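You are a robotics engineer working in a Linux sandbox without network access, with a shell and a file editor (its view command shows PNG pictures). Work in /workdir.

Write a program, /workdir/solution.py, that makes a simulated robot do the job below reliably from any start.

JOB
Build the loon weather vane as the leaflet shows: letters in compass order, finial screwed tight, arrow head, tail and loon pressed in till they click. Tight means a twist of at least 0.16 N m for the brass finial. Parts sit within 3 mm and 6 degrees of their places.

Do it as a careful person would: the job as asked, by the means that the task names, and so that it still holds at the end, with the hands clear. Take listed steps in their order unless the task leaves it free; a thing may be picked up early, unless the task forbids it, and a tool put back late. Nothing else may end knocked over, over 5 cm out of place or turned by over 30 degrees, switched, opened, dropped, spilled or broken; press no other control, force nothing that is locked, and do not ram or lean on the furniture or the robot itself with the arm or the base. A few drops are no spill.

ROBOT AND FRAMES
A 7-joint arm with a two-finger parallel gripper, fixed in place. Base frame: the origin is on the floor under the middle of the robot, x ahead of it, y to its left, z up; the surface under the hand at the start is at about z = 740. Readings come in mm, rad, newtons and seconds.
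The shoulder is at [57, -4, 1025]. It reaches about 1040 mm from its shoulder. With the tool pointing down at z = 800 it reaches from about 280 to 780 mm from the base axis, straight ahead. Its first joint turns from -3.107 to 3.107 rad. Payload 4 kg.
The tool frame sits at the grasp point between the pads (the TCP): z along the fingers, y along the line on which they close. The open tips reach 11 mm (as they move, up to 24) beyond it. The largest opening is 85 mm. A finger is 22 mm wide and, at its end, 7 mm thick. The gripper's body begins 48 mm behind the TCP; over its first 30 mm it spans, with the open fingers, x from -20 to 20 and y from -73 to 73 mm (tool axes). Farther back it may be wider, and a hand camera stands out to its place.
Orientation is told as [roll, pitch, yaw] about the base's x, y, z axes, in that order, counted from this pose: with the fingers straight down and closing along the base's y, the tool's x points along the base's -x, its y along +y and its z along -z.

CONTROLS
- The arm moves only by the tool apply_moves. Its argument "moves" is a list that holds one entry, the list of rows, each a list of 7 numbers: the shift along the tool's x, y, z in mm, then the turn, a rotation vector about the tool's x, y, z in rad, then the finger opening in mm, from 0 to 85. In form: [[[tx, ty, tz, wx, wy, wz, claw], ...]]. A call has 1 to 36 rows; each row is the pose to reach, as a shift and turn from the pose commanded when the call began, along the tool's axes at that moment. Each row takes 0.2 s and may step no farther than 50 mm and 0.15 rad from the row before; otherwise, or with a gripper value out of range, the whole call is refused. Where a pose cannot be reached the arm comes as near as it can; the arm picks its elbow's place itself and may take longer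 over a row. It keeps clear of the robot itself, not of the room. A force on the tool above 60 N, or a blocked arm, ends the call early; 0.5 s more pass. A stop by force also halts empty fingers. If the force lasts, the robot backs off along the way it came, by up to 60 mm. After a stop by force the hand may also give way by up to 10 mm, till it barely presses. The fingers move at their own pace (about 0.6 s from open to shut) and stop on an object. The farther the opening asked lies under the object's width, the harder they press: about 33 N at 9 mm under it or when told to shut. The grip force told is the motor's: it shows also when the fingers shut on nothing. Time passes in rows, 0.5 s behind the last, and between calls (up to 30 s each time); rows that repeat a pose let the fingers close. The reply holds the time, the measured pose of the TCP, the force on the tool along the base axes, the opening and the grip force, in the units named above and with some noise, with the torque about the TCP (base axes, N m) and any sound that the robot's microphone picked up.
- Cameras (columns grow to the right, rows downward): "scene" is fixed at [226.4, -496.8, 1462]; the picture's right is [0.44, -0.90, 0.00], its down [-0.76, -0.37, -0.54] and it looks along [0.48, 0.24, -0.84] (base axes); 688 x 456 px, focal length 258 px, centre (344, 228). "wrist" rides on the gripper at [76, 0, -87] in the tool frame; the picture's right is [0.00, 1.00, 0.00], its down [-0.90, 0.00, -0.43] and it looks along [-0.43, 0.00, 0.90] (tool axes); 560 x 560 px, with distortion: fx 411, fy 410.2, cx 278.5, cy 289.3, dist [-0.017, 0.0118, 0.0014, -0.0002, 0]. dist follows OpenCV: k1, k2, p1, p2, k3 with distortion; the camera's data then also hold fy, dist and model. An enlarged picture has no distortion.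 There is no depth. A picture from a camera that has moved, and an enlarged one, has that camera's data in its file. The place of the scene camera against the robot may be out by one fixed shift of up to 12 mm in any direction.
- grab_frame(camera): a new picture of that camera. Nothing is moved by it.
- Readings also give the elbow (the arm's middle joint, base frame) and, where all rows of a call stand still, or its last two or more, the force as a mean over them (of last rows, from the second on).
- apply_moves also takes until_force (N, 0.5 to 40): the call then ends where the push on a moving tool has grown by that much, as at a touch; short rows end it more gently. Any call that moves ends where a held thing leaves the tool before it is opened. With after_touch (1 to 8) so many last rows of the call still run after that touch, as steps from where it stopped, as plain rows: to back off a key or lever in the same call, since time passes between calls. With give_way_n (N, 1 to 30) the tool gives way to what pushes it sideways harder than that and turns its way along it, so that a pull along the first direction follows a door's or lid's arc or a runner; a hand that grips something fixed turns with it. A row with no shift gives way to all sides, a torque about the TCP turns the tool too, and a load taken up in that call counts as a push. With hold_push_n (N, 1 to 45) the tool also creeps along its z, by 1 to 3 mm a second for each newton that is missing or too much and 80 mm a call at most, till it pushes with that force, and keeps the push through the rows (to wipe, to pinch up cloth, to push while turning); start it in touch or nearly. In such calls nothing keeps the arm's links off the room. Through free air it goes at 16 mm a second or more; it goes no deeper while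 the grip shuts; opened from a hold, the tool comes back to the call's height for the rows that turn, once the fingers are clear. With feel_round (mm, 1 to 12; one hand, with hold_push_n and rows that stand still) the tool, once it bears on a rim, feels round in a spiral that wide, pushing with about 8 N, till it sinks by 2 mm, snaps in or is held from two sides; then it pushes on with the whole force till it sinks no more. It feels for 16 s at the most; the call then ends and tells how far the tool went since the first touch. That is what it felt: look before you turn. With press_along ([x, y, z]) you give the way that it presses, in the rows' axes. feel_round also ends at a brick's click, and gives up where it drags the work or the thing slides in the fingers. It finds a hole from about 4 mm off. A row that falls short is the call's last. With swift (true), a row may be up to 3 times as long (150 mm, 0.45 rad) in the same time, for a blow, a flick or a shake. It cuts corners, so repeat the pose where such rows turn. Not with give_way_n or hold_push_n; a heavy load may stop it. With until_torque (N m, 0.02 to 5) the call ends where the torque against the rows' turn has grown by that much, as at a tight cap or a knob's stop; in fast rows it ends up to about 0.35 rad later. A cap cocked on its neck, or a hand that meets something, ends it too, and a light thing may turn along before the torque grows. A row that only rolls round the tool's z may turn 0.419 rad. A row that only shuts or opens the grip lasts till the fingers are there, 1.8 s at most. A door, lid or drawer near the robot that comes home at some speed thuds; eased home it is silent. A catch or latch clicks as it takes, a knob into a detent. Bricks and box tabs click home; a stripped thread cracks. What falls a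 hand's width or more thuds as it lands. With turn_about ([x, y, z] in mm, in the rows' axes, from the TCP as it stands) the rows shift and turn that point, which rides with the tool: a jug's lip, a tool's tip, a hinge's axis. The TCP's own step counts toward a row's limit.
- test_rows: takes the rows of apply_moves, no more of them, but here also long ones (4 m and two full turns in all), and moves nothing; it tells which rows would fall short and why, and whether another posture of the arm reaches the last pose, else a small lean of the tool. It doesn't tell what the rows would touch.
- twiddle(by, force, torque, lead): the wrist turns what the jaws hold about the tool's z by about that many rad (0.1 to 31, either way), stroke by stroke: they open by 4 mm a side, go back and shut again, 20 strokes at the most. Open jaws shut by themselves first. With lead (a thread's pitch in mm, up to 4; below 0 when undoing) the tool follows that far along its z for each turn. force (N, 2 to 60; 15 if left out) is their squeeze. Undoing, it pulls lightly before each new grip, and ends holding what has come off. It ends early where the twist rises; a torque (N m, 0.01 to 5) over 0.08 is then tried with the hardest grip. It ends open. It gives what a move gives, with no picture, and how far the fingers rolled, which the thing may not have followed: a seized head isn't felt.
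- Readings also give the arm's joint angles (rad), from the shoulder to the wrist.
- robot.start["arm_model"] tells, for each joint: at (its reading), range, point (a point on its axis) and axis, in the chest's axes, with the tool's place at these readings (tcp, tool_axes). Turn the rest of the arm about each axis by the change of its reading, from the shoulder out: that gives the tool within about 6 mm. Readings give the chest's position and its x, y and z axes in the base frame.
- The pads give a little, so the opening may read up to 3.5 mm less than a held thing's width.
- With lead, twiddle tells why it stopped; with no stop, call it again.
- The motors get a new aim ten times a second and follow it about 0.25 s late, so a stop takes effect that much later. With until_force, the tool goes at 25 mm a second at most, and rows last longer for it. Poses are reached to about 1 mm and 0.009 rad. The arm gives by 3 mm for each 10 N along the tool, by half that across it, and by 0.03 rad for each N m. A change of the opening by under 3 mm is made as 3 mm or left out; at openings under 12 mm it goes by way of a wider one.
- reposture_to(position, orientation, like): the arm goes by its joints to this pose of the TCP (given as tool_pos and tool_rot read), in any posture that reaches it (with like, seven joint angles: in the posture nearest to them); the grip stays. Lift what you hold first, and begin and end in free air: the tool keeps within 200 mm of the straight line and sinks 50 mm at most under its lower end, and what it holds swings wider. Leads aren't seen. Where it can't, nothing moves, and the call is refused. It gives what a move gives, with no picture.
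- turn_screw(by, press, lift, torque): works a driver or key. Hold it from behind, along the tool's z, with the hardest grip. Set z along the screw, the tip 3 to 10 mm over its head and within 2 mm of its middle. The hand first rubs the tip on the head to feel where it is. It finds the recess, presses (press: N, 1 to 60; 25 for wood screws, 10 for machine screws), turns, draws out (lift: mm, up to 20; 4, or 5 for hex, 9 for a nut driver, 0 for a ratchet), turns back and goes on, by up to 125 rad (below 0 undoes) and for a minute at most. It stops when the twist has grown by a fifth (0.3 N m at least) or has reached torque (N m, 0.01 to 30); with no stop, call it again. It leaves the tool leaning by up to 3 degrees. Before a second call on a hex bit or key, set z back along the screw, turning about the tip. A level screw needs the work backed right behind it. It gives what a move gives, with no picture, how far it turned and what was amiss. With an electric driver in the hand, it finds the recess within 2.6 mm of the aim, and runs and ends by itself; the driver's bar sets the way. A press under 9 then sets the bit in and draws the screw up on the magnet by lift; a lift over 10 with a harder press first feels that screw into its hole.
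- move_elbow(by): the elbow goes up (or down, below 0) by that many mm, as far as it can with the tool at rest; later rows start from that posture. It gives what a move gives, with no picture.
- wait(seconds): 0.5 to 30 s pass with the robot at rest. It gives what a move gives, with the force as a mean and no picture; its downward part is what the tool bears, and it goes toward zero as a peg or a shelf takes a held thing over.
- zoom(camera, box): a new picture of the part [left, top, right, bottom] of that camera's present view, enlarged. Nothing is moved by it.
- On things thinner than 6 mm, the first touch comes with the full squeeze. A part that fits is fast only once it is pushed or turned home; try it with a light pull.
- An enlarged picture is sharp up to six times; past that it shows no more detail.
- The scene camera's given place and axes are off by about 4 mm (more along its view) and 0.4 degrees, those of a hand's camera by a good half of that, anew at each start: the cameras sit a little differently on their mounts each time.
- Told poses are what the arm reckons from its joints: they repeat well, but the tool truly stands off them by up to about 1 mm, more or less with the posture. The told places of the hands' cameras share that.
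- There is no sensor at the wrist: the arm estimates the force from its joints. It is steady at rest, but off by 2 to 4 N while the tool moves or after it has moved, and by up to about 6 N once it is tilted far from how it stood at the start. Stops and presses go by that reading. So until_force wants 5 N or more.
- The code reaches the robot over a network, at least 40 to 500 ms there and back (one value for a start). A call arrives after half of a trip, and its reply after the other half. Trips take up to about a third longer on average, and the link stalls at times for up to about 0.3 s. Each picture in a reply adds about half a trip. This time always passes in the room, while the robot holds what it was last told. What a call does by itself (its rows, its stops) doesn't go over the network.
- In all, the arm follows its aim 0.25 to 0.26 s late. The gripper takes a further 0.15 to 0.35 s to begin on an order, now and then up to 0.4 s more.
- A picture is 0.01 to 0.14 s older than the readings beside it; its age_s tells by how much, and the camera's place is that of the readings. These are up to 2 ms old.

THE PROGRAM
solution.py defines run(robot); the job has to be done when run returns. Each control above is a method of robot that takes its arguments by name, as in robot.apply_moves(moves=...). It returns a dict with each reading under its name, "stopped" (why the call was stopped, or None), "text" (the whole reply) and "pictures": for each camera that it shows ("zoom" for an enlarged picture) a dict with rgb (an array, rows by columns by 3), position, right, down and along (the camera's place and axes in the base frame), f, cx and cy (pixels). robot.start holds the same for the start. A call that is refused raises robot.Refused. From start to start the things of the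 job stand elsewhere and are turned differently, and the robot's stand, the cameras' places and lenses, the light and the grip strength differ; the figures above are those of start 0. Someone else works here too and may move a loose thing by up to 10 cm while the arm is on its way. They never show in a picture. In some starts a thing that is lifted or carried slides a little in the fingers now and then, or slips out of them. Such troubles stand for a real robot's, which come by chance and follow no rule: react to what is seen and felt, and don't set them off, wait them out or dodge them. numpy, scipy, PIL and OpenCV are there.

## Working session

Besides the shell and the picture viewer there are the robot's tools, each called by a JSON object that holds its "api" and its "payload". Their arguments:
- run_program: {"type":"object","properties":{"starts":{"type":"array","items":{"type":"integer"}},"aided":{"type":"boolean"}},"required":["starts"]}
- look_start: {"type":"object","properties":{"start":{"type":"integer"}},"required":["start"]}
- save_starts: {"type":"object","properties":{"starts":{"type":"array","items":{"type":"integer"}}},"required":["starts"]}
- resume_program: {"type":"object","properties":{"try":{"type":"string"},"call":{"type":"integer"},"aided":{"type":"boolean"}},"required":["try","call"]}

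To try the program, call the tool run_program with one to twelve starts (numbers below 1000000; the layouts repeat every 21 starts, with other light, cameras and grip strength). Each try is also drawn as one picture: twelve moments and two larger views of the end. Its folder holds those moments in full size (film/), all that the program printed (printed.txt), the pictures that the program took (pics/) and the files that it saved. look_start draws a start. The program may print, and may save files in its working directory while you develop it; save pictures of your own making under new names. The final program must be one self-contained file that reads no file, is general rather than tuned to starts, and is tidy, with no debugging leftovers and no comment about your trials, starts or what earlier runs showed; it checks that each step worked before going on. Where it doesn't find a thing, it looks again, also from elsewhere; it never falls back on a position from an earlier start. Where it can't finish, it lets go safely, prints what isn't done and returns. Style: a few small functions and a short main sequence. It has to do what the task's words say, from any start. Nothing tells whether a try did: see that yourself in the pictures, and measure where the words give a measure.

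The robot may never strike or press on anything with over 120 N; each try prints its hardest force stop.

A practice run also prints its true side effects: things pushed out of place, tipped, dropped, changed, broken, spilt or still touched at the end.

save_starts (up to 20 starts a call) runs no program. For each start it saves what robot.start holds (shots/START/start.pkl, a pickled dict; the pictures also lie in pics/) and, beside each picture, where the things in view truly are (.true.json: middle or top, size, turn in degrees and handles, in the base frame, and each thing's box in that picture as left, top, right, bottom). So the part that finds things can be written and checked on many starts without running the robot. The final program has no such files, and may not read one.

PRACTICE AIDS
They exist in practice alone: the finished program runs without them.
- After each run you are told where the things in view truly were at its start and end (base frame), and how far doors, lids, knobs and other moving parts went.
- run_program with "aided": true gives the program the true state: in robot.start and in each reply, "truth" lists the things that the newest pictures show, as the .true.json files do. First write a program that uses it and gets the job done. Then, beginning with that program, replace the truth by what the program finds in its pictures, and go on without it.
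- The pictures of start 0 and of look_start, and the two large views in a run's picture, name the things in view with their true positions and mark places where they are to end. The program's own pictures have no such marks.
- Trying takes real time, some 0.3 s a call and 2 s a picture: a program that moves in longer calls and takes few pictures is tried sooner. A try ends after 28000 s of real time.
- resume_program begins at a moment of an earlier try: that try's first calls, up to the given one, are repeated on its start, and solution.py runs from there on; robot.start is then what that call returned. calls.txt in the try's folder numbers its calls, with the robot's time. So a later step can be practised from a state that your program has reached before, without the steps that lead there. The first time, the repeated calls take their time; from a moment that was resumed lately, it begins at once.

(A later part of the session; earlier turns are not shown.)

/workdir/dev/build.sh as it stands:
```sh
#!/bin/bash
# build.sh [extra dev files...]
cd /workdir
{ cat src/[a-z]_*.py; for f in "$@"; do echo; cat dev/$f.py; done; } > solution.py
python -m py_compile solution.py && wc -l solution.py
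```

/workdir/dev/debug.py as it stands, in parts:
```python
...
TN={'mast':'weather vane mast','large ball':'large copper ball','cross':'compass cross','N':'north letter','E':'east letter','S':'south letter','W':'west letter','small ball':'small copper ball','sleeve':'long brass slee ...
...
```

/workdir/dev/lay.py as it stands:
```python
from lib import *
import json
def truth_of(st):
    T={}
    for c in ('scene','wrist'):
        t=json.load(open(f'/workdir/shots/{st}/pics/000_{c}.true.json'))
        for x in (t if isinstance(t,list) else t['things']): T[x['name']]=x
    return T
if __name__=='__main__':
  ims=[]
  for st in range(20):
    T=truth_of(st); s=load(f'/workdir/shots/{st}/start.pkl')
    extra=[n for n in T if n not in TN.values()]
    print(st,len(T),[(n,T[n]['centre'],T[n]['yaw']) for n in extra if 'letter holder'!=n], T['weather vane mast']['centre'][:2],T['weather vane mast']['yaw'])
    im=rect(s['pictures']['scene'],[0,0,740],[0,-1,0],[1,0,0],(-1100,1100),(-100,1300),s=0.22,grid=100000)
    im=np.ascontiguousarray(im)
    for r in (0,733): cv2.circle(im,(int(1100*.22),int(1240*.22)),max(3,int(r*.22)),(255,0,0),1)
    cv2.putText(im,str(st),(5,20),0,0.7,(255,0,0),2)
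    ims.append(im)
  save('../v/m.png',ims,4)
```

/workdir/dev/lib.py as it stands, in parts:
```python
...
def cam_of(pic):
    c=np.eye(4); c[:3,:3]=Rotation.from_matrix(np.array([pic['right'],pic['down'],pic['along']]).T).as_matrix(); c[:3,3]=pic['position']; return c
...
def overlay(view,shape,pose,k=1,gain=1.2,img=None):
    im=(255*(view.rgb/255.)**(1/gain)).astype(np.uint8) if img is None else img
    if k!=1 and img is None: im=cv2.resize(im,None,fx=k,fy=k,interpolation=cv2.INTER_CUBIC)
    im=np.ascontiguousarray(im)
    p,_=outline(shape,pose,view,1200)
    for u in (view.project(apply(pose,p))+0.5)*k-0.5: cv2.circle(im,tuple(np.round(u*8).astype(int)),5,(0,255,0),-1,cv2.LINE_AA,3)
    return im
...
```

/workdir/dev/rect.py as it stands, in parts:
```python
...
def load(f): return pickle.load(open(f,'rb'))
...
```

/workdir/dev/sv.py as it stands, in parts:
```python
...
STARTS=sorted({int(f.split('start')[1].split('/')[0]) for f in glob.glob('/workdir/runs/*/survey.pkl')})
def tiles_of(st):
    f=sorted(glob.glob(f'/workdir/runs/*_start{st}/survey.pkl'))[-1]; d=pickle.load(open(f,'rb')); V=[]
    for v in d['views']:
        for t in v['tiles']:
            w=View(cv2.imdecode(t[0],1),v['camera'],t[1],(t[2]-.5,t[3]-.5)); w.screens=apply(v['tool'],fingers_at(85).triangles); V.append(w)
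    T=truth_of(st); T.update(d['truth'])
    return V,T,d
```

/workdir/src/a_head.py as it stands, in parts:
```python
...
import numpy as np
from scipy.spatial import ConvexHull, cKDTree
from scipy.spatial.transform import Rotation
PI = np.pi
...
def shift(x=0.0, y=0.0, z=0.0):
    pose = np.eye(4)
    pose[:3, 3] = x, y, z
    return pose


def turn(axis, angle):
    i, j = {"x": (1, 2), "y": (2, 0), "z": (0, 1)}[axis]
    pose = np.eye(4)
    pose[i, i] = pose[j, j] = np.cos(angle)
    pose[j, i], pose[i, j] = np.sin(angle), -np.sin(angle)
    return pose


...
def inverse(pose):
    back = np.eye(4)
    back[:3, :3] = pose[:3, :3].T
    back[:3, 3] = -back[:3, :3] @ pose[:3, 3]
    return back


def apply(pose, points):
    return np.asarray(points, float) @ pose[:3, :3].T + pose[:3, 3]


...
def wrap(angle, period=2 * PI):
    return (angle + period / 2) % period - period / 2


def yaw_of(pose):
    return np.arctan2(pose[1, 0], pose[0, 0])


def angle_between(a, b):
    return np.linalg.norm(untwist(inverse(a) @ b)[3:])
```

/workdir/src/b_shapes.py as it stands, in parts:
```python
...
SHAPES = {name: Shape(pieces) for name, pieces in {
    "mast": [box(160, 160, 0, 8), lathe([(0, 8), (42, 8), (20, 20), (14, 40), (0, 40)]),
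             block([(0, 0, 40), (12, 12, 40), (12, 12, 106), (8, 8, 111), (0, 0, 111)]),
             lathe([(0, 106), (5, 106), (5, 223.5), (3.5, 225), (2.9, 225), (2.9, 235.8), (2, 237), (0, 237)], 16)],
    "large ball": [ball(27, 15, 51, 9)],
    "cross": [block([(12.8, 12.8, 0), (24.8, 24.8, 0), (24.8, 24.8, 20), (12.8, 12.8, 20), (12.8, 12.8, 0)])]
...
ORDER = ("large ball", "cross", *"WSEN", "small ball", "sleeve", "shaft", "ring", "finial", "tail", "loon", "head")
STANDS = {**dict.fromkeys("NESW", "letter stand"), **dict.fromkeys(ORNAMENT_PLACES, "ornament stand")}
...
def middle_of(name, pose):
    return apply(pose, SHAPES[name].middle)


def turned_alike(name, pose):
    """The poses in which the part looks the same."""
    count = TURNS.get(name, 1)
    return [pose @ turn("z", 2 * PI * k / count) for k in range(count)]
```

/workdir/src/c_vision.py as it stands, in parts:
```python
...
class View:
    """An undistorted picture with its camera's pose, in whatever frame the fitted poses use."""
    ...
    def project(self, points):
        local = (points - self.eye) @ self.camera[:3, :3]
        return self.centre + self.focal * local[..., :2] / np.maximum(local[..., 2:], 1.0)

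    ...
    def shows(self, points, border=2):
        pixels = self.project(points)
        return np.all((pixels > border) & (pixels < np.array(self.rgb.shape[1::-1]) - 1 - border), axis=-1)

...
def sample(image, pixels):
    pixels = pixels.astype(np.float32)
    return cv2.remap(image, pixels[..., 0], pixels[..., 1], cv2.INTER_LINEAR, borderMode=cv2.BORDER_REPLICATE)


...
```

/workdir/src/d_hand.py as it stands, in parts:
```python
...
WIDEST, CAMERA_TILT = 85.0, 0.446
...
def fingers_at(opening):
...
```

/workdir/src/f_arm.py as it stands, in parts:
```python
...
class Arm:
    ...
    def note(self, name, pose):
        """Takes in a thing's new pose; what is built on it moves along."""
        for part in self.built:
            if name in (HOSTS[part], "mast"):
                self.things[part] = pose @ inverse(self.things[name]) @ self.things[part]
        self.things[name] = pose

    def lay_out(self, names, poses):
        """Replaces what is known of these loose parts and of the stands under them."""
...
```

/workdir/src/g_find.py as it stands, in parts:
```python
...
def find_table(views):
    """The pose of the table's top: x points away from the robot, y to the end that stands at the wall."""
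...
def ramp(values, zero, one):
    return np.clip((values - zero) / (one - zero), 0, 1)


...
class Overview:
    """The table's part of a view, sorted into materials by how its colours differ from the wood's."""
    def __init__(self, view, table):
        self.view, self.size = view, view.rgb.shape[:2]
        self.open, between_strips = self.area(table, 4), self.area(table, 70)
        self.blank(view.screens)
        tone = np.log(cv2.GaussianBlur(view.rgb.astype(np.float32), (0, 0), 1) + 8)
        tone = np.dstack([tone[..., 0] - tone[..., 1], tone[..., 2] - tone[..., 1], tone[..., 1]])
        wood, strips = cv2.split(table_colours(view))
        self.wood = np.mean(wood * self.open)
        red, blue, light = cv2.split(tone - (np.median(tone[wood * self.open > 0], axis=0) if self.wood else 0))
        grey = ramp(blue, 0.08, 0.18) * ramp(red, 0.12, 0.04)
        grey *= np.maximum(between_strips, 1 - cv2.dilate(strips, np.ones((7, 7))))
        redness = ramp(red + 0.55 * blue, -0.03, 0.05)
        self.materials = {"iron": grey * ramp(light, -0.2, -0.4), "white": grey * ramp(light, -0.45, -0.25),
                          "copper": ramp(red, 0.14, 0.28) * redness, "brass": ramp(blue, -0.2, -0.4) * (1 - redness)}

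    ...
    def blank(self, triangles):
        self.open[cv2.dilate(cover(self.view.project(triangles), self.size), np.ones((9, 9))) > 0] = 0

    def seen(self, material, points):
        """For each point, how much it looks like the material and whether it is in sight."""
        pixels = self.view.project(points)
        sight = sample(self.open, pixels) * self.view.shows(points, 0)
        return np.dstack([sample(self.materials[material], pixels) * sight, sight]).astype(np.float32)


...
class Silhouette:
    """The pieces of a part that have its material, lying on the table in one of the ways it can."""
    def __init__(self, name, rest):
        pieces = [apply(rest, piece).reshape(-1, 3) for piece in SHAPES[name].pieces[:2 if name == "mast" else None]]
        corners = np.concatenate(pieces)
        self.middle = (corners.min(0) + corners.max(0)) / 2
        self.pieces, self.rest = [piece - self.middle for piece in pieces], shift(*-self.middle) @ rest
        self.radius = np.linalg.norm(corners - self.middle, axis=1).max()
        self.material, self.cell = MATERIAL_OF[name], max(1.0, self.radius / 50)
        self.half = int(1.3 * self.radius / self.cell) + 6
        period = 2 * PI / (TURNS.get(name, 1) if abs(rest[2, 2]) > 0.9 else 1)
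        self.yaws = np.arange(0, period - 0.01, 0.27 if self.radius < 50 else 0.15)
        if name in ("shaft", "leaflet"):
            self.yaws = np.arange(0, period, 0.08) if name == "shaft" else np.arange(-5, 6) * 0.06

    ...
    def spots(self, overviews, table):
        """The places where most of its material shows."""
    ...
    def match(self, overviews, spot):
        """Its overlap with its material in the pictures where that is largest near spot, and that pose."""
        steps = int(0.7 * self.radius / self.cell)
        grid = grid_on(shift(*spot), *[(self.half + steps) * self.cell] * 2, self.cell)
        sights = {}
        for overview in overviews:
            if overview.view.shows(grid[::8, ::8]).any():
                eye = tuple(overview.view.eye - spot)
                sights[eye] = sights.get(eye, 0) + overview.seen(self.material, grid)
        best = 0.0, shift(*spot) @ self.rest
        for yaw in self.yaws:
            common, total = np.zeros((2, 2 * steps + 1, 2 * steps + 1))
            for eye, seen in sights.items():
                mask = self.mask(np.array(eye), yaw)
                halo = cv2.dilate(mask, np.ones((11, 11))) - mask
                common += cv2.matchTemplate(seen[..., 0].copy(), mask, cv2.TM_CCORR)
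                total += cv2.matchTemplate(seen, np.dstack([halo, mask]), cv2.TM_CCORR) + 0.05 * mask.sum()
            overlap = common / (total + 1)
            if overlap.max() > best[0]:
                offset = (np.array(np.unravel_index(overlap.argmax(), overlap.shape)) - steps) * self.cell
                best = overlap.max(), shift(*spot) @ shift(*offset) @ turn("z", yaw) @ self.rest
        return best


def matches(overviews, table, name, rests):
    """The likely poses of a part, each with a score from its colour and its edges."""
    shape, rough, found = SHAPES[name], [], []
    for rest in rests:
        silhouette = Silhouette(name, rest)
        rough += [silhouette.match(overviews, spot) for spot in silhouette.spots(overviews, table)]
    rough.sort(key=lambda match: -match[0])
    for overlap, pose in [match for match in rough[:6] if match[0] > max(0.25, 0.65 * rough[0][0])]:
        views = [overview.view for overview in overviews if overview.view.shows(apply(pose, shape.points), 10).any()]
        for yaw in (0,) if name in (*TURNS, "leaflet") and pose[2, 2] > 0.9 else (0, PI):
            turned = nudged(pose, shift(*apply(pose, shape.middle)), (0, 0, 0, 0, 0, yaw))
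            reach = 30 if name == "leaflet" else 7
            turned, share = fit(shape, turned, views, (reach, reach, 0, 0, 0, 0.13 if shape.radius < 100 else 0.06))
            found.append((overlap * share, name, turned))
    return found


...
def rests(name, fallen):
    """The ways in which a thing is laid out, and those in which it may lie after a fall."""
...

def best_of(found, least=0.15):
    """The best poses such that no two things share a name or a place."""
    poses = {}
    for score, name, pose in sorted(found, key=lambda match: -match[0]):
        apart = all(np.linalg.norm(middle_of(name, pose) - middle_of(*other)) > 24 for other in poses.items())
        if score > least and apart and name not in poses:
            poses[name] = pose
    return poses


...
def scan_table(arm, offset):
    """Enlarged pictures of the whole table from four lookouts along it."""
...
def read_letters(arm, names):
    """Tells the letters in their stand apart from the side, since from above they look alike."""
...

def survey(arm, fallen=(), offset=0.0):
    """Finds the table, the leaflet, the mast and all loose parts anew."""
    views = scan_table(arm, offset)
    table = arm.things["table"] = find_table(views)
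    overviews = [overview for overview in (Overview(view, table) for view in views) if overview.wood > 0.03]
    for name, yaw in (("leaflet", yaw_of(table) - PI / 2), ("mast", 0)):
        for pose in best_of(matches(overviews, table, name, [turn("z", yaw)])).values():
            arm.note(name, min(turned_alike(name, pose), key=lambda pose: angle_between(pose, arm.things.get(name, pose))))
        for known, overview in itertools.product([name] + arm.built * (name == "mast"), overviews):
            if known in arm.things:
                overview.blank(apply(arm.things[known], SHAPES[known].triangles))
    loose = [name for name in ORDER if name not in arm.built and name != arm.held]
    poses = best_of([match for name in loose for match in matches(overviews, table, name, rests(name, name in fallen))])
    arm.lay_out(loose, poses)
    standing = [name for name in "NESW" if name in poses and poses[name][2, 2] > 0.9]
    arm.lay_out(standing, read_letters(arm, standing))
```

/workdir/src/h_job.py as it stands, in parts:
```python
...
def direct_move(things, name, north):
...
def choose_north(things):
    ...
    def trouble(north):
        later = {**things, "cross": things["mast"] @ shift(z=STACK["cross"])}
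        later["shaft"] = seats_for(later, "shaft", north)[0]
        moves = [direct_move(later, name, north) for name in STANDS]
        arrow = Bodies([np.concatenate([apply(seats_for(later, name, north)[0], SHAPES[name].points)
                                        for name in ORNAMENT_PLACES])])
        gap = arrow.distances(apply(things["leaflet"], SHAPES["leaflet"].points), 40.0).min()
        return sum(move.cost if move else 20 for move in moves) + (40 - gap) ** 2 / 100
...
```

```bash
cd /workdir/runs/015_start2; cut -c1-330 log.txt; ls; head -20 calls.txt
```

```text
  fit001 other q=0.93 d=[-1.05  0.28  1.31] w=[-0.  0.  0.] at=[ 172.05  427.28 1050.25] yaw=180.0 
#3 t=3 apply_m n=3  p=[ 170.5  426.5 1150.3] F=[-1.7  0.1  0.4] T=[ 0.   -0.22 -0.16] g=85.1/0.0 q=[ 1.31  0.31 -0.    1.16  0.    1.68  1.83]   
#4 t=7 apply_m n=18  p=[ 330.7  444.8 1189.9] F=[-1.2  0.3  1.5] T=[-0.23  0.07 -0.16] g=85.1/0.0 q=[ 1.18 -0.09  0.14  1.89  0.05  0.4  -0.04]   
#13 t=11 apply_m n=6  p=[ 338.1  258.4 1190. ] F=[-2.2 -0.3  1.7] T=[-0.14  0.04  0.06] g=85.1/0.1 q=[ 1.05 -0.4   0.17  1.99  0.22  0.75 -0.22]   
#23 t=16 apply_m n=6  p=[ 432.1   79.8 1190.4] F=[-4.4 -1.4  0.7] T=[ 0.2  -0.59  0.05] g=85.1/0.0 q=[ 0.88 -0.29  0.45  1.76  0.26  1.1  -0.25]   
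#33 t=21 apply_m n=7  p=[ 399.4 -169.7 1189.6] F=[-4.6  0.9  0.7] T=[-0.18 -0.52  0.23] g=85.1/0.1 q=[ 0.51 -0.4   0.56  1.83  0.49  1.08 -0.49]   
#34 t=24 move_el n=0 {'by': 200} p=[ 399.8 -169.4 1189.5] F=[-1.7 -2.7  1.6] T=[ 0.42 -0.11  0.52] g=85.1/0.1 q=[-0.31 -0.29  0.1   1.82  0.07  0.98 -0.06]   {'out of reach, approached as far as the arm can': 'row 1'}
  match leaflet [(0.24, [824.0, 155.0, 873.0], -90)]
  match mast [(0.53, [492.0, 306.0, 858.0], 8)]
  match large ball [(0.55, [326.0, 175.0, 765.0], 0)]
  match cross [(0.41, [606.0, 656.0, 750.0], 31)]
  match W [(0.46, [335.0, 546.0, 781.0], -90), (0.45, [335.0, 546.0, 781.0], 90), (0.39, [335.0, 609.0, 781.0], 87)]
  match S [(0.56, [335.0, 405.0, 781.0], -89), (0.55, [335.0, 405.0, 781.0], 90), (0.45, [335.0, 614.0, 781.0], 87)]
  match E [(0.56, [335.0, 405.0, 781.0], -89), (0.55, [335.0, 405.0, 781.0], 91), (0.46, [335.0, 614.0, 781.0], 87)]
  match N [(0.51, [335.0, 405.0, 781.0], -89), (0.47, [335.0, 405.0, 781.0], 91), (0.44, [336.0, 550.0, 781.0], 87)]
  match small ball [(0.7, [279.0, 18.0, 757.0], 0), (0.2, [323.0, 182.0, 757.0], 1)]
  match sleeve [(0.54, [335.0, -13.0, 760.0], 1), (0.21, [275.0, 407.0, 760.0], 2), (0.17, [331.0, 415.0, 760.0], 3)]
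  match shaft [(0.55, [590.0, 5.0, 754.0], 68), (0.54, [589.0, 5.0, 754.0], 68), (0.54, [590.0, 5.0, 754.0], 68)]
  match ring [(0.28, [358.0, 106.0, 744.0], 0), (0.16, [735.0, -393.0, 744.0], -1), (0.12, [918.0, -388.0, 744.0], 0)]
  match finial [(0.47, [272.0, 410.0, 754.0], 149), (0.34, [269.0, 407.0, 754.0], -29)]
  match tail [(0.48, [436.0, 159.0, 776.0], -82), (0.26, [435.0, 156.0, 776.0], 99), (0.13, [268.0, 19.0, 776.0], 170)]
  match loon [(0.61, [452.0, 44.0, 804.0], -82), (0.38, [452.0, 44.0, 805.0], 98), (0.23, [569.0, 631.0, 805.0], -80)]
  match head [(0.34, [436.0, 159.0, 776.0], 100), (0.34, [436.0, 159.0, 776.0], 100), (0.21, [435.0, 161.0, 776.0], -79)]
#43 t=63 apply_m n=30  p=[220.4 407.7 903. ] F=[-3.6 -0.1  0.3] T=[ 0.1  -0.36  0.2 ] g=85.1/0.1 q=[ 1.05  0.59 -0.71  1.89  1.    1.15  0.84]   
#44 t=64 move_el n=0 {'by': 200} p=[220.4 407.7 903.3] F=[-1.6 -1.7  1.9] T=[ 0.4  -0.03  0.31] g=85.1/0.1 q=[ 1.25  0.51 -0.4   1.89  0.86  1.01  0.96]   {'out of reach, approached as far as the arm can': 'row 1'}
  fit002 N q=0.52 d=[ 0.74 -0.28  0.  ] w=[-0.   -0.   -2.54] at=[335.86 405.1  780.5 ] yaw=-91.9 true=[335.0, 475.0, 780.0] -90.0 0
  fit003 N q=0.49 d=[ 0.77 -0.24 -0.  ] w=[ 0.   -0.   -0.76] at=[335.89 405.14 780.5 ] yaw=89.9 true=[335.0, 475.0, 780.0] -90.0 0
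  fit004 E q=0.77 d=[ 0.51 -0.24  0.  ] w=[ 0.   -0.   -1.12] at=[335.63 405.14 780.5 ] yaw=-90.5 true=[335.0, 615.0, 780.0] -90.0 0
  fit005 E q=0.80 d=[ 0.48 -0.31  0.  ] w=[ 0.   -0.   -1.34] at=[335.6  405.07 780.5 ] yaw=89.3 true=[335.0, 615.0, 780.0] -90.0 0
  fit006 S q=0.91 d=[ 0.51 -0.22  0.  ] w=[-0.   -0.   -1.18] at=[335.63 405.16 780.5 ] yaw=-90.5 true=[335.0, 405.0, 780.0] -90.0 0
  fit007 S q=0.66 d=[ 0.82 -0.36  0.  ] w=[-0.    0.   -0.46] at=[335.94 405.02 780.5 ] yaw=90.2 true=[335.0, 405.0, 780.0] -90.0 0
  fit008 W q=0.29 d=[ 1.57 -0.93  0.  ] w=[-0.    0.   -3.88] at=[336.69 404.46 780.85] yaw=-93.2 true=[335.0, 545.0, 781.0] -90.0 0
  fit009 W q=0.30 d=[ 1.88 -2.11  0.  ] w=[-0.  -0.  -2.1] at=[337.   403.27 780.85] yaw=88.5 true=[335.0, 545.0, 781.0] -90.0 0
#46 t=68 apply_m n=3  p=[217.9 475.1 903.5] F=[-1.1 -2.1  0.8] T=[0.21 0.05 0.35] g=85.1/0.0 q=[ 1.29  0.63 -0.4   1.67  0.85  1.1   1.03]   
  fit010 N q=0.86 d=[ 0.6   0.29 -0.  ] w=[ 0.   -0.   -1.62] at=[336.1  475.03 780.5 ] yaw=-90.7 true=[335.0, 475.0, 780.0] -90.0 0
  fit011 N q=0.65 d=[ 0.66  0.32 -0.  ] w=[-0.   -0.   -0.61] at=[336.16 475.06 780.5 ] yaw=90.3 true=[335.0, 475.0, 780.0] -90.0 0
  fit012 E q=0.57 d=[ 0.56  0.36 -0.  ] w=[-0. -0. -1.] at=[336.05 475.1  780.5 ] yaw=-90.1 true=[335.0, 615.0, 780.0] -90.0 0
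  fit013 E q=0.51 d=[ 0.72  0.15 -0.  ] w=[-0.   0.  -0.3] at=[336.22 474.88 780.5 ] yaw=90.6 true=[335.0, 615.0, 780.0] -90.0 0
  fit014 S q=0.42 d=[ 0.75  0.41 -0.  ] w=[-0.    0.   -0.19] at=[336.25 475.15 780.5 ] yaw=-89.3 true=[335.0, 405.0, 780.0] -90.0 0
  fit015 S q=0.44 d=[0.74 0.15 0.  ] w=[-0.    0.   -0.61] at=[336.24 474.88 780.5 ] yaw=90.3 true=[335.0, 405.0, 780.0] -90.0 0
  fit016 W q=0.31 d=[0.68 0.01 0.  ] w=[-0.   -0.   -1.16] at=[336.17 474.75 780.85] yaw=-90.3 true=[335.0, 545.0, 781.0] -90.0 0
  fit017 W q=0.27 d=[ 1.32  0.46 -0.  ] w=[0.   0.   5.42] at=[336.81 475.19 780.85] yaw=96.3 true=[335.0, 545.0, 781.0] -90.0 0
#48 t=70 apply_m n=4  p=[217.  548.  903.5] F=[-3.4 -1.5  0.8] T=[ 0.17 -0.34  0.37] g=85.1/0.1 q=[ 1.34  0.77 -0.39  1.38  0.84  1.23  1.12]   
  fit018 N q=0.34 d=[ 2.3  -0.95  0.  ] w=[ 0.   -0.    0.01] at=[337.13 545.07 780.5 ] yaw=-89.9 true=[335.0, 475.0, 780.0] -90.0 0
  fit019 N q=0.31 d=[ 2.47 -0.87 -0.  ] w=[0.   0.   1.55] at=[337.3  545.16 780.5 ] yaw=91.6 true=[335.0, 475.0, 780.0] -90.0 0
  fit020 E q=0.32 d=[-4.69 -1.54  0.  ] w=[ 0.   0.  -5.4] at=[330.14 544.49 780.5 ] yaw=-95.3 true=[335.0, 615.0, 780.0] -90.0 0
  fit021 E q=0.30 d=[-4.8 -0.5  0. ] w=[-0.    0.   -1.42] at=[330.03 545.53 780.5 ] yaw=88.7 true=[335.0, 615.0, 780.0] -90.0 0
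  fit022 S q=0.31 d=[-4.86  1.02 -0.  ] w=[-0.   -0.   -1.88] at=[329.97 547.05 780.5 ] yaw=-91.8 true=[335.0, 405.0, 780.0] -90.0 0
  fit023 S q=0.28 d=[-4.88 -2.48 -0.  ] w=[-0.    0.    0.96] at=[329.96 543.55 780.5 ] yaw=91.0 true=[335.0, 405.0, 780.0] -90.0 0
  fit024 W q=0.78 d=[ 2.24 -0.97  0.  ] w=[ 0.   -0.   -0.33] at=[337.07 545.05 780.85] yaw=-90.2 true=[335.0, 545.0, 781.0] -90.0 0
  fit025 W q=0.80 d=[ 2.21 -0.97  0.  ] w=[ 0.   -0.   -0.41] at=[337.04 545.06 780.85] yaw=89.7 true=[335.0, 545.0, 781.0] -90.0 0
#50 t=73 apply_m n=4  p=[217.1 614.6 903.5] F=[-2.3 -1.   0.9] T=[ 0.16 -0.3   0.11] g=85.1/0.1 q=[ 1.39  0.91 -0.39  1.07  0.83  1.34  1.24]   
  fit026 N q=0.51 d=[ 0.92  1.77 -0.  ] w=[-0.    0.    3.67] at=[336.18 615.31 780.5 ] yaw=90.6 true=[335.0, 475.0, 780.0] -90.0 0
  fit027 N q=0.52 d=[ 0.89  1.74 -0.  ] w=[-0.    0.    3.43] at=[336.15 615.28 780.5 ] yaw=-89.6 true=[335.0, 475.0, 780.0] -90.0 0
  fit028 E q=0.76 d=[0.61 1.64 0.  ] w=[ 0.   -0.    2.52] at=[335.87 615.18 780.5 ] yaw=89.5 true=[335.0, 615.0, 780.0] -90.0 0
  fit029 E q=0.88 d=[0.67 1.72 0.  ] w=[-0.   -0.    3.03] at=[335.93 615.26 780.5 ] yaw=-90.0 true=[335.0, 615.0, 780.0] -90.0 0
  fit030 S q=0.67 d=[0.71 1.69 0.  ] w=[-0.   -0.    2.74] at=[335.98 615.22 780.5 ] yaw=89.7 true=[335.0, 405.0, 780.0] -90.0 0
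  fit031 S q=0.73 d=[0.65 1.72 0.  ] w=[ 0.   -0.    2.79] at=[335.91 615.26 780.5 ] yaw=-90.3 true=[335.0, 405.0, 780.0] -90.0 0
  fit032 W q=0.25 d=[ 0.95  1.89 -0.  ] w=[-0. -0.  4.] at=[336.21 615.43 780.85] yaw=90.9 true=[335.0, 545.0, 781.0] -90.0 0
  fit033 W q=0.25 d=[1.   1.67 0.  ] w=[ 0.   -0.    3.33] at=[336.26 615.21 780.85] yaw=-89.7 true=[335.0, 545.0, 781.0] -90.0 0
{'leaflet': [824.4, 154.6, 873.1], 'mast': [491.9, 306.5, 858.5], 'small ball': [279.0, 18.2, 757.5], 'loon': [452.0, 44.3, 804.5], 'large ball': [326.3, 175.2, 765.5], 'shaft': [589.5, 4.6, 754.0], 'sleeve': [335.1, -13.3, 760.5], 'tail': [436.2, 158.6, 776.0], 'finial': [271.7, 410.3, 753.8], 'cross': [605.8, 655.9, 750.0], 'r
calls.txt
f001_other.jpg
f001_other.pkl
f002_N.jpg
f002_N.pkl
f003_N.jpg
f003_N.pkl
f004_E.jpg
f004_E.pkl
f005_E.jpg
f005_E.pkl
f006_S.jpg
f006_S.pkl
f007_S.jpg
f007_S.pkl
f008_W.jpg
f008_W.pkl
f009_W.jpg
f009_W.pkl
f010_N.jpg
f010_N.pkl
f011_N.jpg
f011_N.pkl
f012_E.jpg
f012_E.pkl
f013_E.jpg
f013_E.pkl
f014_S.jpg
f014_S.pkl
f015_S.jpg
f015_S.pkl
f016_W.jpg
f016_W.pkl
f017_W.jpg
f017_W.pkl
f018_N.jpg
f018_N.pkl
f019_N.jpg
f019_N.pkl
f020_E.jpg
f020_E.pkl
f021_E.jpg
f021_E.pkl
f022_S.jpg
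f022_S.pkl
f023_S.jpg
f023_S.pkl
f024_W.jpg
f024_W.pkl
f025_W.jpg
f025_W.pkl
f026_N.jpg
f026_N.pkl
f027_N.jpg
f027_N.pkl
f028_E.jpg
f028_E.pkl
f029_E.jpg
f029_E.pkl
f030_S.jpg
f030_S.pkl
f031_S.jpg
f031_S.pkl
f032_W.jpg
f032_W.pkl
f033_W.jpg
f033_W.pkl
film
film.png
log.txt
pics
printed.txt
solution.py
1 0.2 s zoom
2 0.4 s zoom
3 2.8 s apply_moves
4 7.0 s apply_moves
5 7.2 s zoom
6 7.5 s zoom
7 7.8 s zoom
8 8.2 s zoom
9 8.5 s zoom
10 8.7 s zoom
11 9.0 s zoom
12 9.2 s zoom
13 11.3 s apply_moves
14 11.5 s zoom
15 11.8 s zoom
16 12.0 s zoom
17 12.3 s zoom
18 12.5 s zoom
19 12.8 s zoom
20 13.1 s zoom
```

```bash
cd /workdir/runs/015_start2; ls pics | head -60; cat ../../dev/mont.py; cat pics/$(ls pics | grep json | sed -n 5p)
```

```text
000_scene.json
000_scene.png
000_wrist.json
000_wrist.png
001_zoom.json
001_zoom.png
002_zoom.json
002_zoom.png
006_zoom.json
006_zoom.png
007_zoom.json
007_zoom.png
008_zoom.json
008_zoom.png
009_zoom.json
009_zoom.png
010_zoom.json
010_zoom.png
011_zoom.json
011_zoom.png
012_zoom.json
012_zoom.png
013_zoom.json
013_zoom.png
015_zoom.json
015_zoom.png
016_zoom.json
016_zoom.png
017_zoom.json
017_zoom.png
018_zoom.json
018_zoom.png
020_zoom.json
020_zoom.png
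021_zoom.json
021_zoom.png
022_zoom.json
022_zoom.png
023_zoom.json
023_zoom.png
024_zoom.json
024_zoom.png
026_zoom.json
026_zoom.png
027_zoom.json
027_zoom.png
028_zoom.json
028_zoom.png
029_zoom.json
029_zoom.png
030_zoom.json
030_zoom.png
031_zoom.json
031_zoom.png
033_zoom.json
033_zoom.png
034_zoom.json
034_zoom.png
035_zoom.json
035_zoom.png
import sys,numpy as np
from PIL import Image,ImageDraw
import os
out=sys.argv[1]; cols=int(sys.argv[2]); sz=int(sys.argv[3]); fs=sys.argv[4:]
rows=(len(fs)+cols-1)//cols
M=Image.new('RGB',(cols*sz,rows*sz))
for i,f in enumerate(fs):
    im=Image.open(f).convert('RGB'); k=sz/max(im.size); im=im.resize((int(im.width*k),int(im.height*k)),Image.LANCZOS)
    ImageDraw.Draw(im).text((3,3),os.path.basename(f)[:-4],fill=(255,0,0))
    M.paste(im,((i%cols)*sz,(i//cols)*sz))
M.save(out)
{"position": [317.1, 421.6, 1302.1], "right": [0.8531, -0.5217, 0.0001], "down": [-0.4583, -0.7495, -0.4779], "along": [0.2495, 0.4076, -0.8785], "f": 1222.3, "cx": 833.1, "cy": 308.8, "age_s": 0.027}
```

View /workdir/runs/015_start2/film.png

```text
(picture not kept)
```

```bash
cd /workdir/dev; cat > rv.py <<'EOF'
from lib import *
import json
def run_views(d,lo=3,hi=45):
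    V=[]
    for f in sorted(glob.glob(d+'/pics/*_zoom.json')):
        k=int(os.path.basename(f)[:3])
        if lo<=k<=hi:
            j=json.load(open(f)); im=cv2.imread(f[:-4]+'png')[...,::-1].copy(); cam=cam_of(j)
            v=View(im,cam,j['f'],(j['cx']-.5,j['cy']-.5)); v.k=k
            tool=cam@inverse(shift(76,0,-87)@turn('y',-CAMERA_TILT)@turn('z',PI/2))
            v.screens=apply(tool,fingers_at(85).triangles); V.append(v)
    return V
EOF
cat > t2.py <<'EOF'
from rv import *
V=run_views('/workdir/runs/015_start2'); table=find_table(V); O=[o for o in (Overview(v,table) for v in V) if o.wood>0.03]
p=np.array([468,-66,777.]); ims=[]
for o in O:
    if o.view.shows(p,-20):
        u=o.view.project(p); M=np.float32([[2,0,150-2*u[0]],[0,2,150-2*u[1]]])
        ims.append(np.concatenate([cv2.warpAffine(o.view.rgb,M,(300,300)),cv2.warpAffine(np.dstack([o.materials['copper']*255,o.materials['brass']*255,o.open*80]).astype(np.uint8),M,(300,300))]))
cv2.imwrite('/workdir/v/a.png',np.concatenate(ims,1)[...,::-1])
s=Silhouette('head',rests('head',0)[0])
for sp in s.spots(O,table):
    m=s.match(O,sp); print(sp,round(m[0],2),middle_of('head',m[1]),np.degrees(yaw_of(m[1])))
EOF
python t2.py
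```

```text
[330.5 176.  776. ] 0.44 [324.5 167.  776. ] -174.3616743776133
[282.5  16.  776. ] 0.47 [271.5  15.  776. ] 170.1684651538545
[434.5 176.  776. ] 0.52 [435.5 160.  776. ] -81.5425115664199
[438.5 132.  776. ] 0.5 [435.5 158.  776. ] -81.5425115664199
[466.5 -48.  776. ] 0.28 [463.5 -26.  776. ] 92.81916281119337
[886.5 312.  776. ] 0.2 [910.5 318.  776. ] 15.469860468532229
[750.5  96.  776. ] 0.14 [770.5  98.  776. ] 0.0
[858.5 344.  776. ] 0.13 [880.5 352.  776. ] 15.469860468532229
[794.5 220.  776. ] 0.12 [788.5 218.  776. ] -19.663069692290993
[794.5 148.  776. ] 0.12 [808.5 148.  776. ] 15.469860468532229
[870.5 104.  776. ] 0.03 [896.5 109.  776. ] -174.3616743776133
[758.5 180.  776. ] 0.07 [770.5 157.  776. ] 123.75888374825783
```

View /workdir/v/a.png

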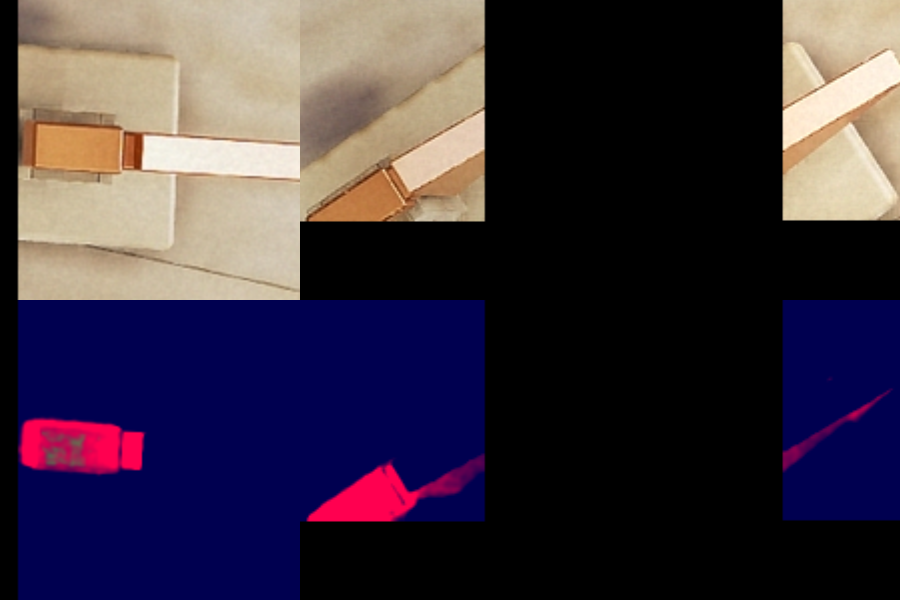

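```bash
cd /workdir; python - <<'EOF'
p='/workdir/src/g_find.py'; s=open(p).read()
s=s.replace("""        redness = ramp(red + 0.55 * blue, -0.03, 0.05)
""","""        redness = ramp(red + 0.55 * blue, -0.03, 0.05)
        self.glare = ramp(light, 0.08, 0.16) * ramp(blue, 0.0, 0.06)
""")
s=s.replace("""        sight = sample(self.open, pixels) * self.view.shows(points, 0)
""","""        sight = sample(self.open * (1 - self.glare * (material != "white")), pixels) * self.view.shows(points, 0)
""")
i=s.index("def survey(")
s=s[:i]+'''def find_parts(overviews, table, wanted):
    """Finds things, given with the ways they may rest; each find is blanked out, which uncovers the less plain ones."""
    poses, new = {}, True
    while new:
        new = best_of([match for name in wanted if name not in poses for match in matches(overviews, table, name, wanted[name])])
        for name, overview in itertools.product(new, overviews):
            overview.blank(apply(new[name], SHAPES[name].triangles))
        poses.update(new)
    return poses


def survey(arm, fallen=(), offset=0.0):
    """Finds the table, the leaflet, the mast and all loose parts anew."""
    views = scan_table(arm, offset)
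    table = arm.things["table"] = find_table(views)
    overviews = [overview for overview in (Overview(view, table) for view in views) if overview.wood > 0.03]
    furniture = {"leaflet": [turn("z", yaw_of(table) - PI / 2)], "mast": [np.eye(4)]}
    for name, pose in find_parts(overviews, table, furniture).items():
        arm.note(name, min(turned_alike(name, pose), key=lambda pose: angle_between(pose, arm.things.get(name, pose))))
    for name, overview in itertools.product(arm.built, overviews):
        overview.blank(apply(arm.things[name], SHAPES[name].triangles))
    loose = [name for name in ORDER if name not in arm.built and name != arm.held]
    poses = find_parts(overviews, table, {name: rests(name, name in fallen) for name in loose})
    arm.lay_out(loose, poses)
    standing = [name for name in "NESW" if name in poses and poses[name][2, 2] > 0.9]
    arm.lay_out(standing, read_letters(arm, standing))
'''
open(p,'w').write(s)
p='/workdir/src/h_job.py'; s=open(p).read()
s=s.replace("moves = [direct_move(later, name, north) for name in STANDS]","moves = [direct_move(later, name, north) for name in STANDS if name in things]")
open(p,'w').write(s)
EOF
cd dev; cat > t2.py <<'EOF'
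from rv import *
import sys
V=run_views(sys.argv[1]); table=find_table(V); O=[o for o in (Overview(v,table) for v in V) if o.wood>0.03]
t0=time.time()
P=find_parts(O,table,{"leaflet": [turn("z", yaw_of(table) - PI / 2)], "mast": [np.eye(4)]})
P.update(find_parts(O,table,{n:rests(n,False) for n in ORDER}))
for n,p in P.items(): print(n,middle_of(n,p),round(np.degrees(yaw_of(p))))
print(time.time()-t0)
EOF
python t2.py /workdir/runs/015_start2; cd ..; dev/build.sh debug x3
```

```text
mast [492.831 303.395 858.5  ] 8
small ball [278.42   15.525 757.5  ] -1
S [337.264 614.331 780.5  ] -91
W [337.332 542.888 780.847] 90
loon [452.237  42.023 804.5  ] -82
N [337.228 473.124 780.5  ] 89
cross [605.854 653.577 750.   ] 32
large ball [327.117 172.122 765.5  ] 0
finial [273.312 408.243 753.8  ] 150
sleeve [334.555 -15.992 760.5  ] 0
E [336.632 401.156 780.5  ] 89
shaft [589.601   2.409 754.   ] 68
tail [436.581 155.776 776.   ] -83
head [467.104 -70.251 776.   ] -83
ring [731.482 350.554 744.5  ] -1
129.30257749557495
1435 solution.py
```

```bash
cd /workdir/dev; cat > t3.py <<'EOF'
from rv import *
import sys
V=run_views(sys.argv[1]); table=find_table(V); O=[o for o in (Overview(v,table) for v in V) if o.wood>0.03]
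t0=time.time()
s=Silhouette('leaflet',turn("z", yaw_of(table) - PI / 2))
for sp in s.spots(O,table):
    m=s.match(O,sp); print(sp,round(m[0],2),middle_of('leaflet',m[1]),np.degrees(yaw_of(m[1])))
print(time.time()-t0)
r=matches(O,table,'leaflet',[turn("z", yaw_of(table) - PI / 2)]); print([(a,middle_of(b,c)) for a,b,c in r],time.time()-t0)
P=r[0][2]; ims=[]
for o in O:
    if o.view.shows(apply(P,SHAPES['leaflet'].points),10).any():
        ims.append(np.concatenate([cv2.resize(overlay(o.view,SHAPES['leaflet'],P),(200,200),interpolation=cv2.INTER_AREA),cv2.resize(np.dstack([o.materials['white']*255,o.glare*255,o.open*120]).astype(np.uint8),(200,200))]))
ims+= [ims[0]*0]*(-len(ims)%7)
cv2.imwrite('/workdir/v/a.png',np.concatenate([np.concatenate(ims[i:i+7],1) for i in range(0,len(ims),7)])[...,::-1])
EOF
python t3.py /workdir/runs/015_start2
```

```text
[734.5   136.    873.124] 0.35 [803.845 146.668 873.124] -90.0
1.2474539279937744
[(np.float64(0.12965566208502613), array([822.721, 151.258, 873.124]))] 2.9773519039154053
```

View /workdir/v/a.png

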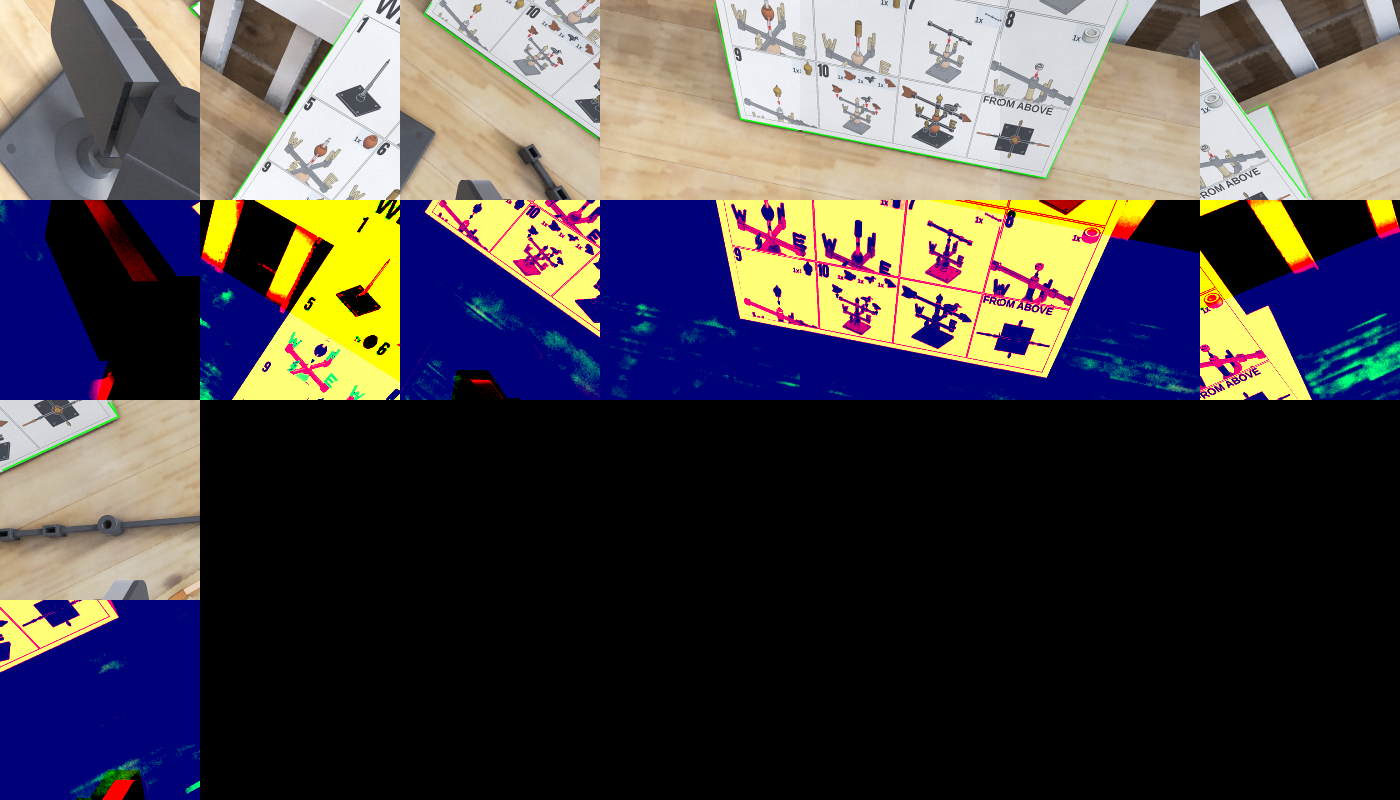

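```bash
cd /workdir; python - <<'EOF'
p='/workdir/src/g_find.py'; s=open(p).read()
s=s.replace("def best_of(found, least=0.15):","def best_of(found, least):")
s=s.replace("def find_parts(overviews, table, wanted):","def find_parts(overviews, table, wanted, least):")
s=s.replace("""        new = best_of([match for name in wanted if name not in poses for match in matches(overviews, table, name, wanted[name])])
""","""        found = [match for name in wanted if name not in poses for match in matches(overviews, table, name, wanted[name])]
        new = best_of(found, least)
""")
s=s.replace("find_parts(overviews, table, furniture)","find_parts(overviews, table, furniture, 0.04)")
s=s.replace("for name in loose})\n","for name in loose}, 0.15)\n")
s=s.replace("match[0] > max(0.25, 0.65 * rough[0][0])","match[0] > max(0.15, 0.7 * rough[0][0])")
open(p,'w').write(s)
EOF
cd dev; sed -i 's/\[np.eye(4)\]})/[np.eye(4)]},.04)/; s/for n in ORDER}))/for n in ORDER},.15))/' t2.py; python -m cProfile -s cumtime t2.py /workdir/runs/015_start2 | head -60 | cut -c1-150
```

```text
mast [492.831 303.395 858.5  ] 8
leaflet [822.721 151.258 873.124] -89
small ball [278.42   15.525 757.5  ] -1
S [337.264 614.331 780.5  ] -91
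W [337.332 542.888 780.847] 90
loon [452.237  42.023 804.5  ] -82
N [337.228 473.124 780.5  ] 89
cross [605.854 653.577 750.   ] 32
large ball [327.117 172.122 765.5  ] 0
finial [273.312 408.243 753.8  ] 150
sleeve [334.555 -15.992 760.5  ] 0
E [336.632 401.156 780.5  ] 89
shaft [590.106   3.543 754.   ] 68
tail [436.581 155.776 776.   ] -83
head [467.104 -70.251 776.   ] -83
ring [358.956 104.461 744.5  ] 0
125.68849515914917
         7406865 function calls (7392140 primitive calls) in 129.790 seconds

   Ordered by: cumulative time

   ncalls  tottime  percall  cumtime  percall filename:lineno(function)
    392/1    0.006    0.000  129.791  129.791 {built-in method builtins.exec}
        1    0.001    0.001  129.791  129.791 t2.py:1(<module>)
        2    0.002    0.001  125.685   62.843 g_find.py:240(find_parts)
       16    0.007    0.000  123.929    7.746 g_find.py:139(matches)
      144    1.941    0.013  108.131    0.751 g_find.py:115(match)
    44591   87.922    0.002   87.922    0.002 {matchTemplate}
       90    0.020    0.000   12.708    0.141 c_vision.py:159(fit)
    22251    2.175    0.000    9.823    0.000 g_find.py:97(mask)
       90    2.314    0.026    8.236    0.092 c_vision.py:109(rough_fit)
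     1530    0.868    0.001    6.489    0.004 g_find.py:69(seen)
    22846    1.240    0.000    4.735    0.000 g_find.py:34(cover)
     2654    0.087    0.000    4.590    0.002 {built-in method builtins.sum}
       90    0.120    0.001    4.438    0.049 c_vision.py:134(fine_fit)
    41340    4.134    0.000    4.134    0.000 c_vision.py:15(project)
     9229    0.536    0.000    3.581    0.000 c_vision.py:23(shows)
      293    3.050    0.010    3.080    0.011 _shape_base_impl.py:61(take_along_axis)
       16    0.006    0.000    3.006    0.188 g_find.py:105(spots)
   101265    2.981    0.000    2.981    0.000 {method 'reduce' of 'numpy.ufunc' objects}
      512    0.003    0.000    2.896    0.006 g_find.py:108(<genexpr>)
     1555    0.338    0.000    2.209    0.001 c_vision.py:49(outline)
   379866    2.138    0.000    2.138    0.000 {method 'astype' of 'numpy.ndarray' objects}
       56    0.005    0.000    2.004    0.036 __init__.py:1(<module>)
    11125    0.035    0.000    1.803    0.000 c_vision.py:33(sample)
      529    0.030    0.000    1.752    0.003 g_find.py:66(blank)
    22251    1.580    0.000    1.580    0.000 {resize}
    11125    1.557    0.000    1.557    0.000 {remap}
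   320474    0.407    0.000    1.515    0.000 fromnumeric.py:2241(clip)
    472/1    0.004    0.000    1.485    1.485 <frozen importlib._bootstrap>:1349(_find_and_load)
    471/1    0.003    0.000    1.485    1.485 <frozen importlib._bootstrap>:1304(_find_and_load_unlocked)
    451/1    0.002    0.000    1.485    1.485 <frozen importlib._bootstrap>:911(_load_unlocked)
    366/1    0.002    0.000    1.485    1.485 <frozen importlib._bootstrap_external>:1017(exec_module)
   1111/3    0.004    0.000    1.485    0.495 <frozen importlib._bootstrap>:480(_call_with_frames_removed)
        1    0.000    0.000    1.484    1.484 rv.py:1(<module>)
        1    0.001    0.001    1.483    1.483 lib.py:1(<module>)
   155816    1.423    0.000    1.474    0.000 a_head.py:57(apply)
    23803    1.459    0.000    1.459    0.000 {method 'copy' of 'numpy.ndarray' objects}
     2637    0.188    0.000    1.419    0.001 c_vision.py:76(contrast)
   133054    0.740    0.000    1.334    0.000 a_head.py:31(turn)
```

```bash
cd /workdir; python - <<'EOF'
p='/workdir/src/g_find.py'; s=open(p).read()
a=s.index("        best = 0.0, shift(*spot) @ self.rest"); b=s.index("            if overlap.max() > best[0]:")
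s=s[:a]+'''        size = [fft.next_fast_len(len(grid), True)] * 2
        sights = {eye: fft.rfft2(seen.transpose(2, 0, 1), size) for eye, seen in sights.items()}
        best = 0.0, shift(*spot) @ self.rest
        for yaw in self.yaws if sights else ():
            common, total, doubt = 0, 0, 1
            for eye, (likeness, sight) in sights.items():
                mask = self.mask(np.array(eye), yaw)
                inside, halo = fft.rfft2(np.stack([mask, cv2.dilate(mask, np.ones((7, 7))) - mask]), size).conj()
                common, total = common + likeness * inside, total + sight * inside + likeness * halo
                doubt += 0.05 * mask.sum()
            common, total = fft.irfft2(np.stack([common, total]), size)[:, :2 * steps + 1, :2 * steps + 1]
            overlap = common / (total + doubt)
'''+s[b:]
s=s.replace("max(1.0, self.radius / 50)","max(1.4, self.radius / 42)").replace("int(1.3 * self.radius / self.cell) + 6","int(1.25 * self.radius / self.cell) + 4")
open(p,'w').write(s)
p='/workdir/src/a_head.py'; s=open(p).read()
s=s.replace("from scipy.spatial import Convex","from scipy import fft\nfrom scipy.spatial import Convex")
open(p,'w').write(s)
EOF
cd dev; python t2.py /workdir/runs/015_start2; cat > s4.py <<'EOF'
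from sv import *
import sys
for st in map(int,sys.argv[1:]) if sys.argv[1:] else STARTS:
    V,T,d=tiles_of(st); t0=time.time()
    table=find_table(V); O=[o for o in (Overview(v,table) for v in V) if o.wood>0.03]
    P=find_parts(O,table,{"leaflet": [turn("z", yaw_of(table) - PI / 2)], "mast": [np.eye(4)]},.04)
    P.update(find_parts(O,table,{n:rests(n,False) for n in ORDER},.15)); out=[]
    for n in ('mast',)+ORDER:
        if n not in P: out.append(n+' MISSING'); continue
        c=[m for m in ('NESW' if n in 'NESW' else [n]) if TN[m] in T]
        if not c: continue
        e=min(np.linalg.norm(middle_of(n,P[n])-T[TN[m]]['centre']) for m in c)
        dy=np.degrees(wrap(yaw_of(P[n])-np.radians(T[TN[n]]['yaw']))) if n in('shaft','tail','head','loon') else 0
        if e>4 or abs(dy)>5: out.append(f'{n} e={e:.0f} dy={dy:.0f}')
    L=inverse(table)@P['leaflet'] if 'leaflet' in P else np.eye(4)
    print(st,out,L[:2,3].round(),round(np.degrees(yaw_of(L))),f'{time.time()-t0:.0f}s',flush=True)
EOF
(python s4.py 0 1 2 3 4 6 7 > /tmp/a.txt &  python s4.py 8 11 13 14 15 17 18 > /tmp/b.txt; wait; cat /tmp/a.txt /tmp/b.txt)
```

```text
mast [492.882 303.399 858.5  ] 8
leaflet [822.94  151.269 873.124] -90
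small ball [278.421  15.525 757.5  ] 0
S [337.134 612.279 780.5  ] 89
W [337.333 542.866 780.847] -90
loon [452.237  42.023 804.5  ] -82
N [337.227 474.066 780.5  ] 89
cross [605.857 653.596 750.   ] 32
large ball [327.116 172.131 765.5  ] 0
finial [273.005 408.739 753.8  ] 152
sleeve [334.555 -15.992 760.5  ] 0
E [336.637 401.126 780.5  ] -91
shaft [589.147   1.832 754.   ] 68
tail [436.59  155.777 776.   ] -83
head [467.198 -71.264 776.   ] -83
ring [358.956 104.461 744.5  ] 0
25.314137935638428
0 ['N e=77 dy=0'] [208.  58.] -93 32s
1 [] [216. -70.] -90 32s
2 [] [224. -66.] -89 33s
3 [] [233. -66.] -89 37s
4 ['finial e=5 dy=0'] [224.  45.] -87 34s
6 [] [232. -64.] -90 33s
7 ['ring MISSING'] [222.  25.] -94 39s
8 [] [222.  58.] -94 32s
11 [] [231.  33.] -89 31s
13 ['shaft e=0 dy=-180'] [214.  -1.] -89 32s
14 [] [197. -13.] -97 38s
15 [] [173.  18.] -93 32s
17 [] [216.  62.] -92 33s
18 [] [218. 101.] -87 36s
```

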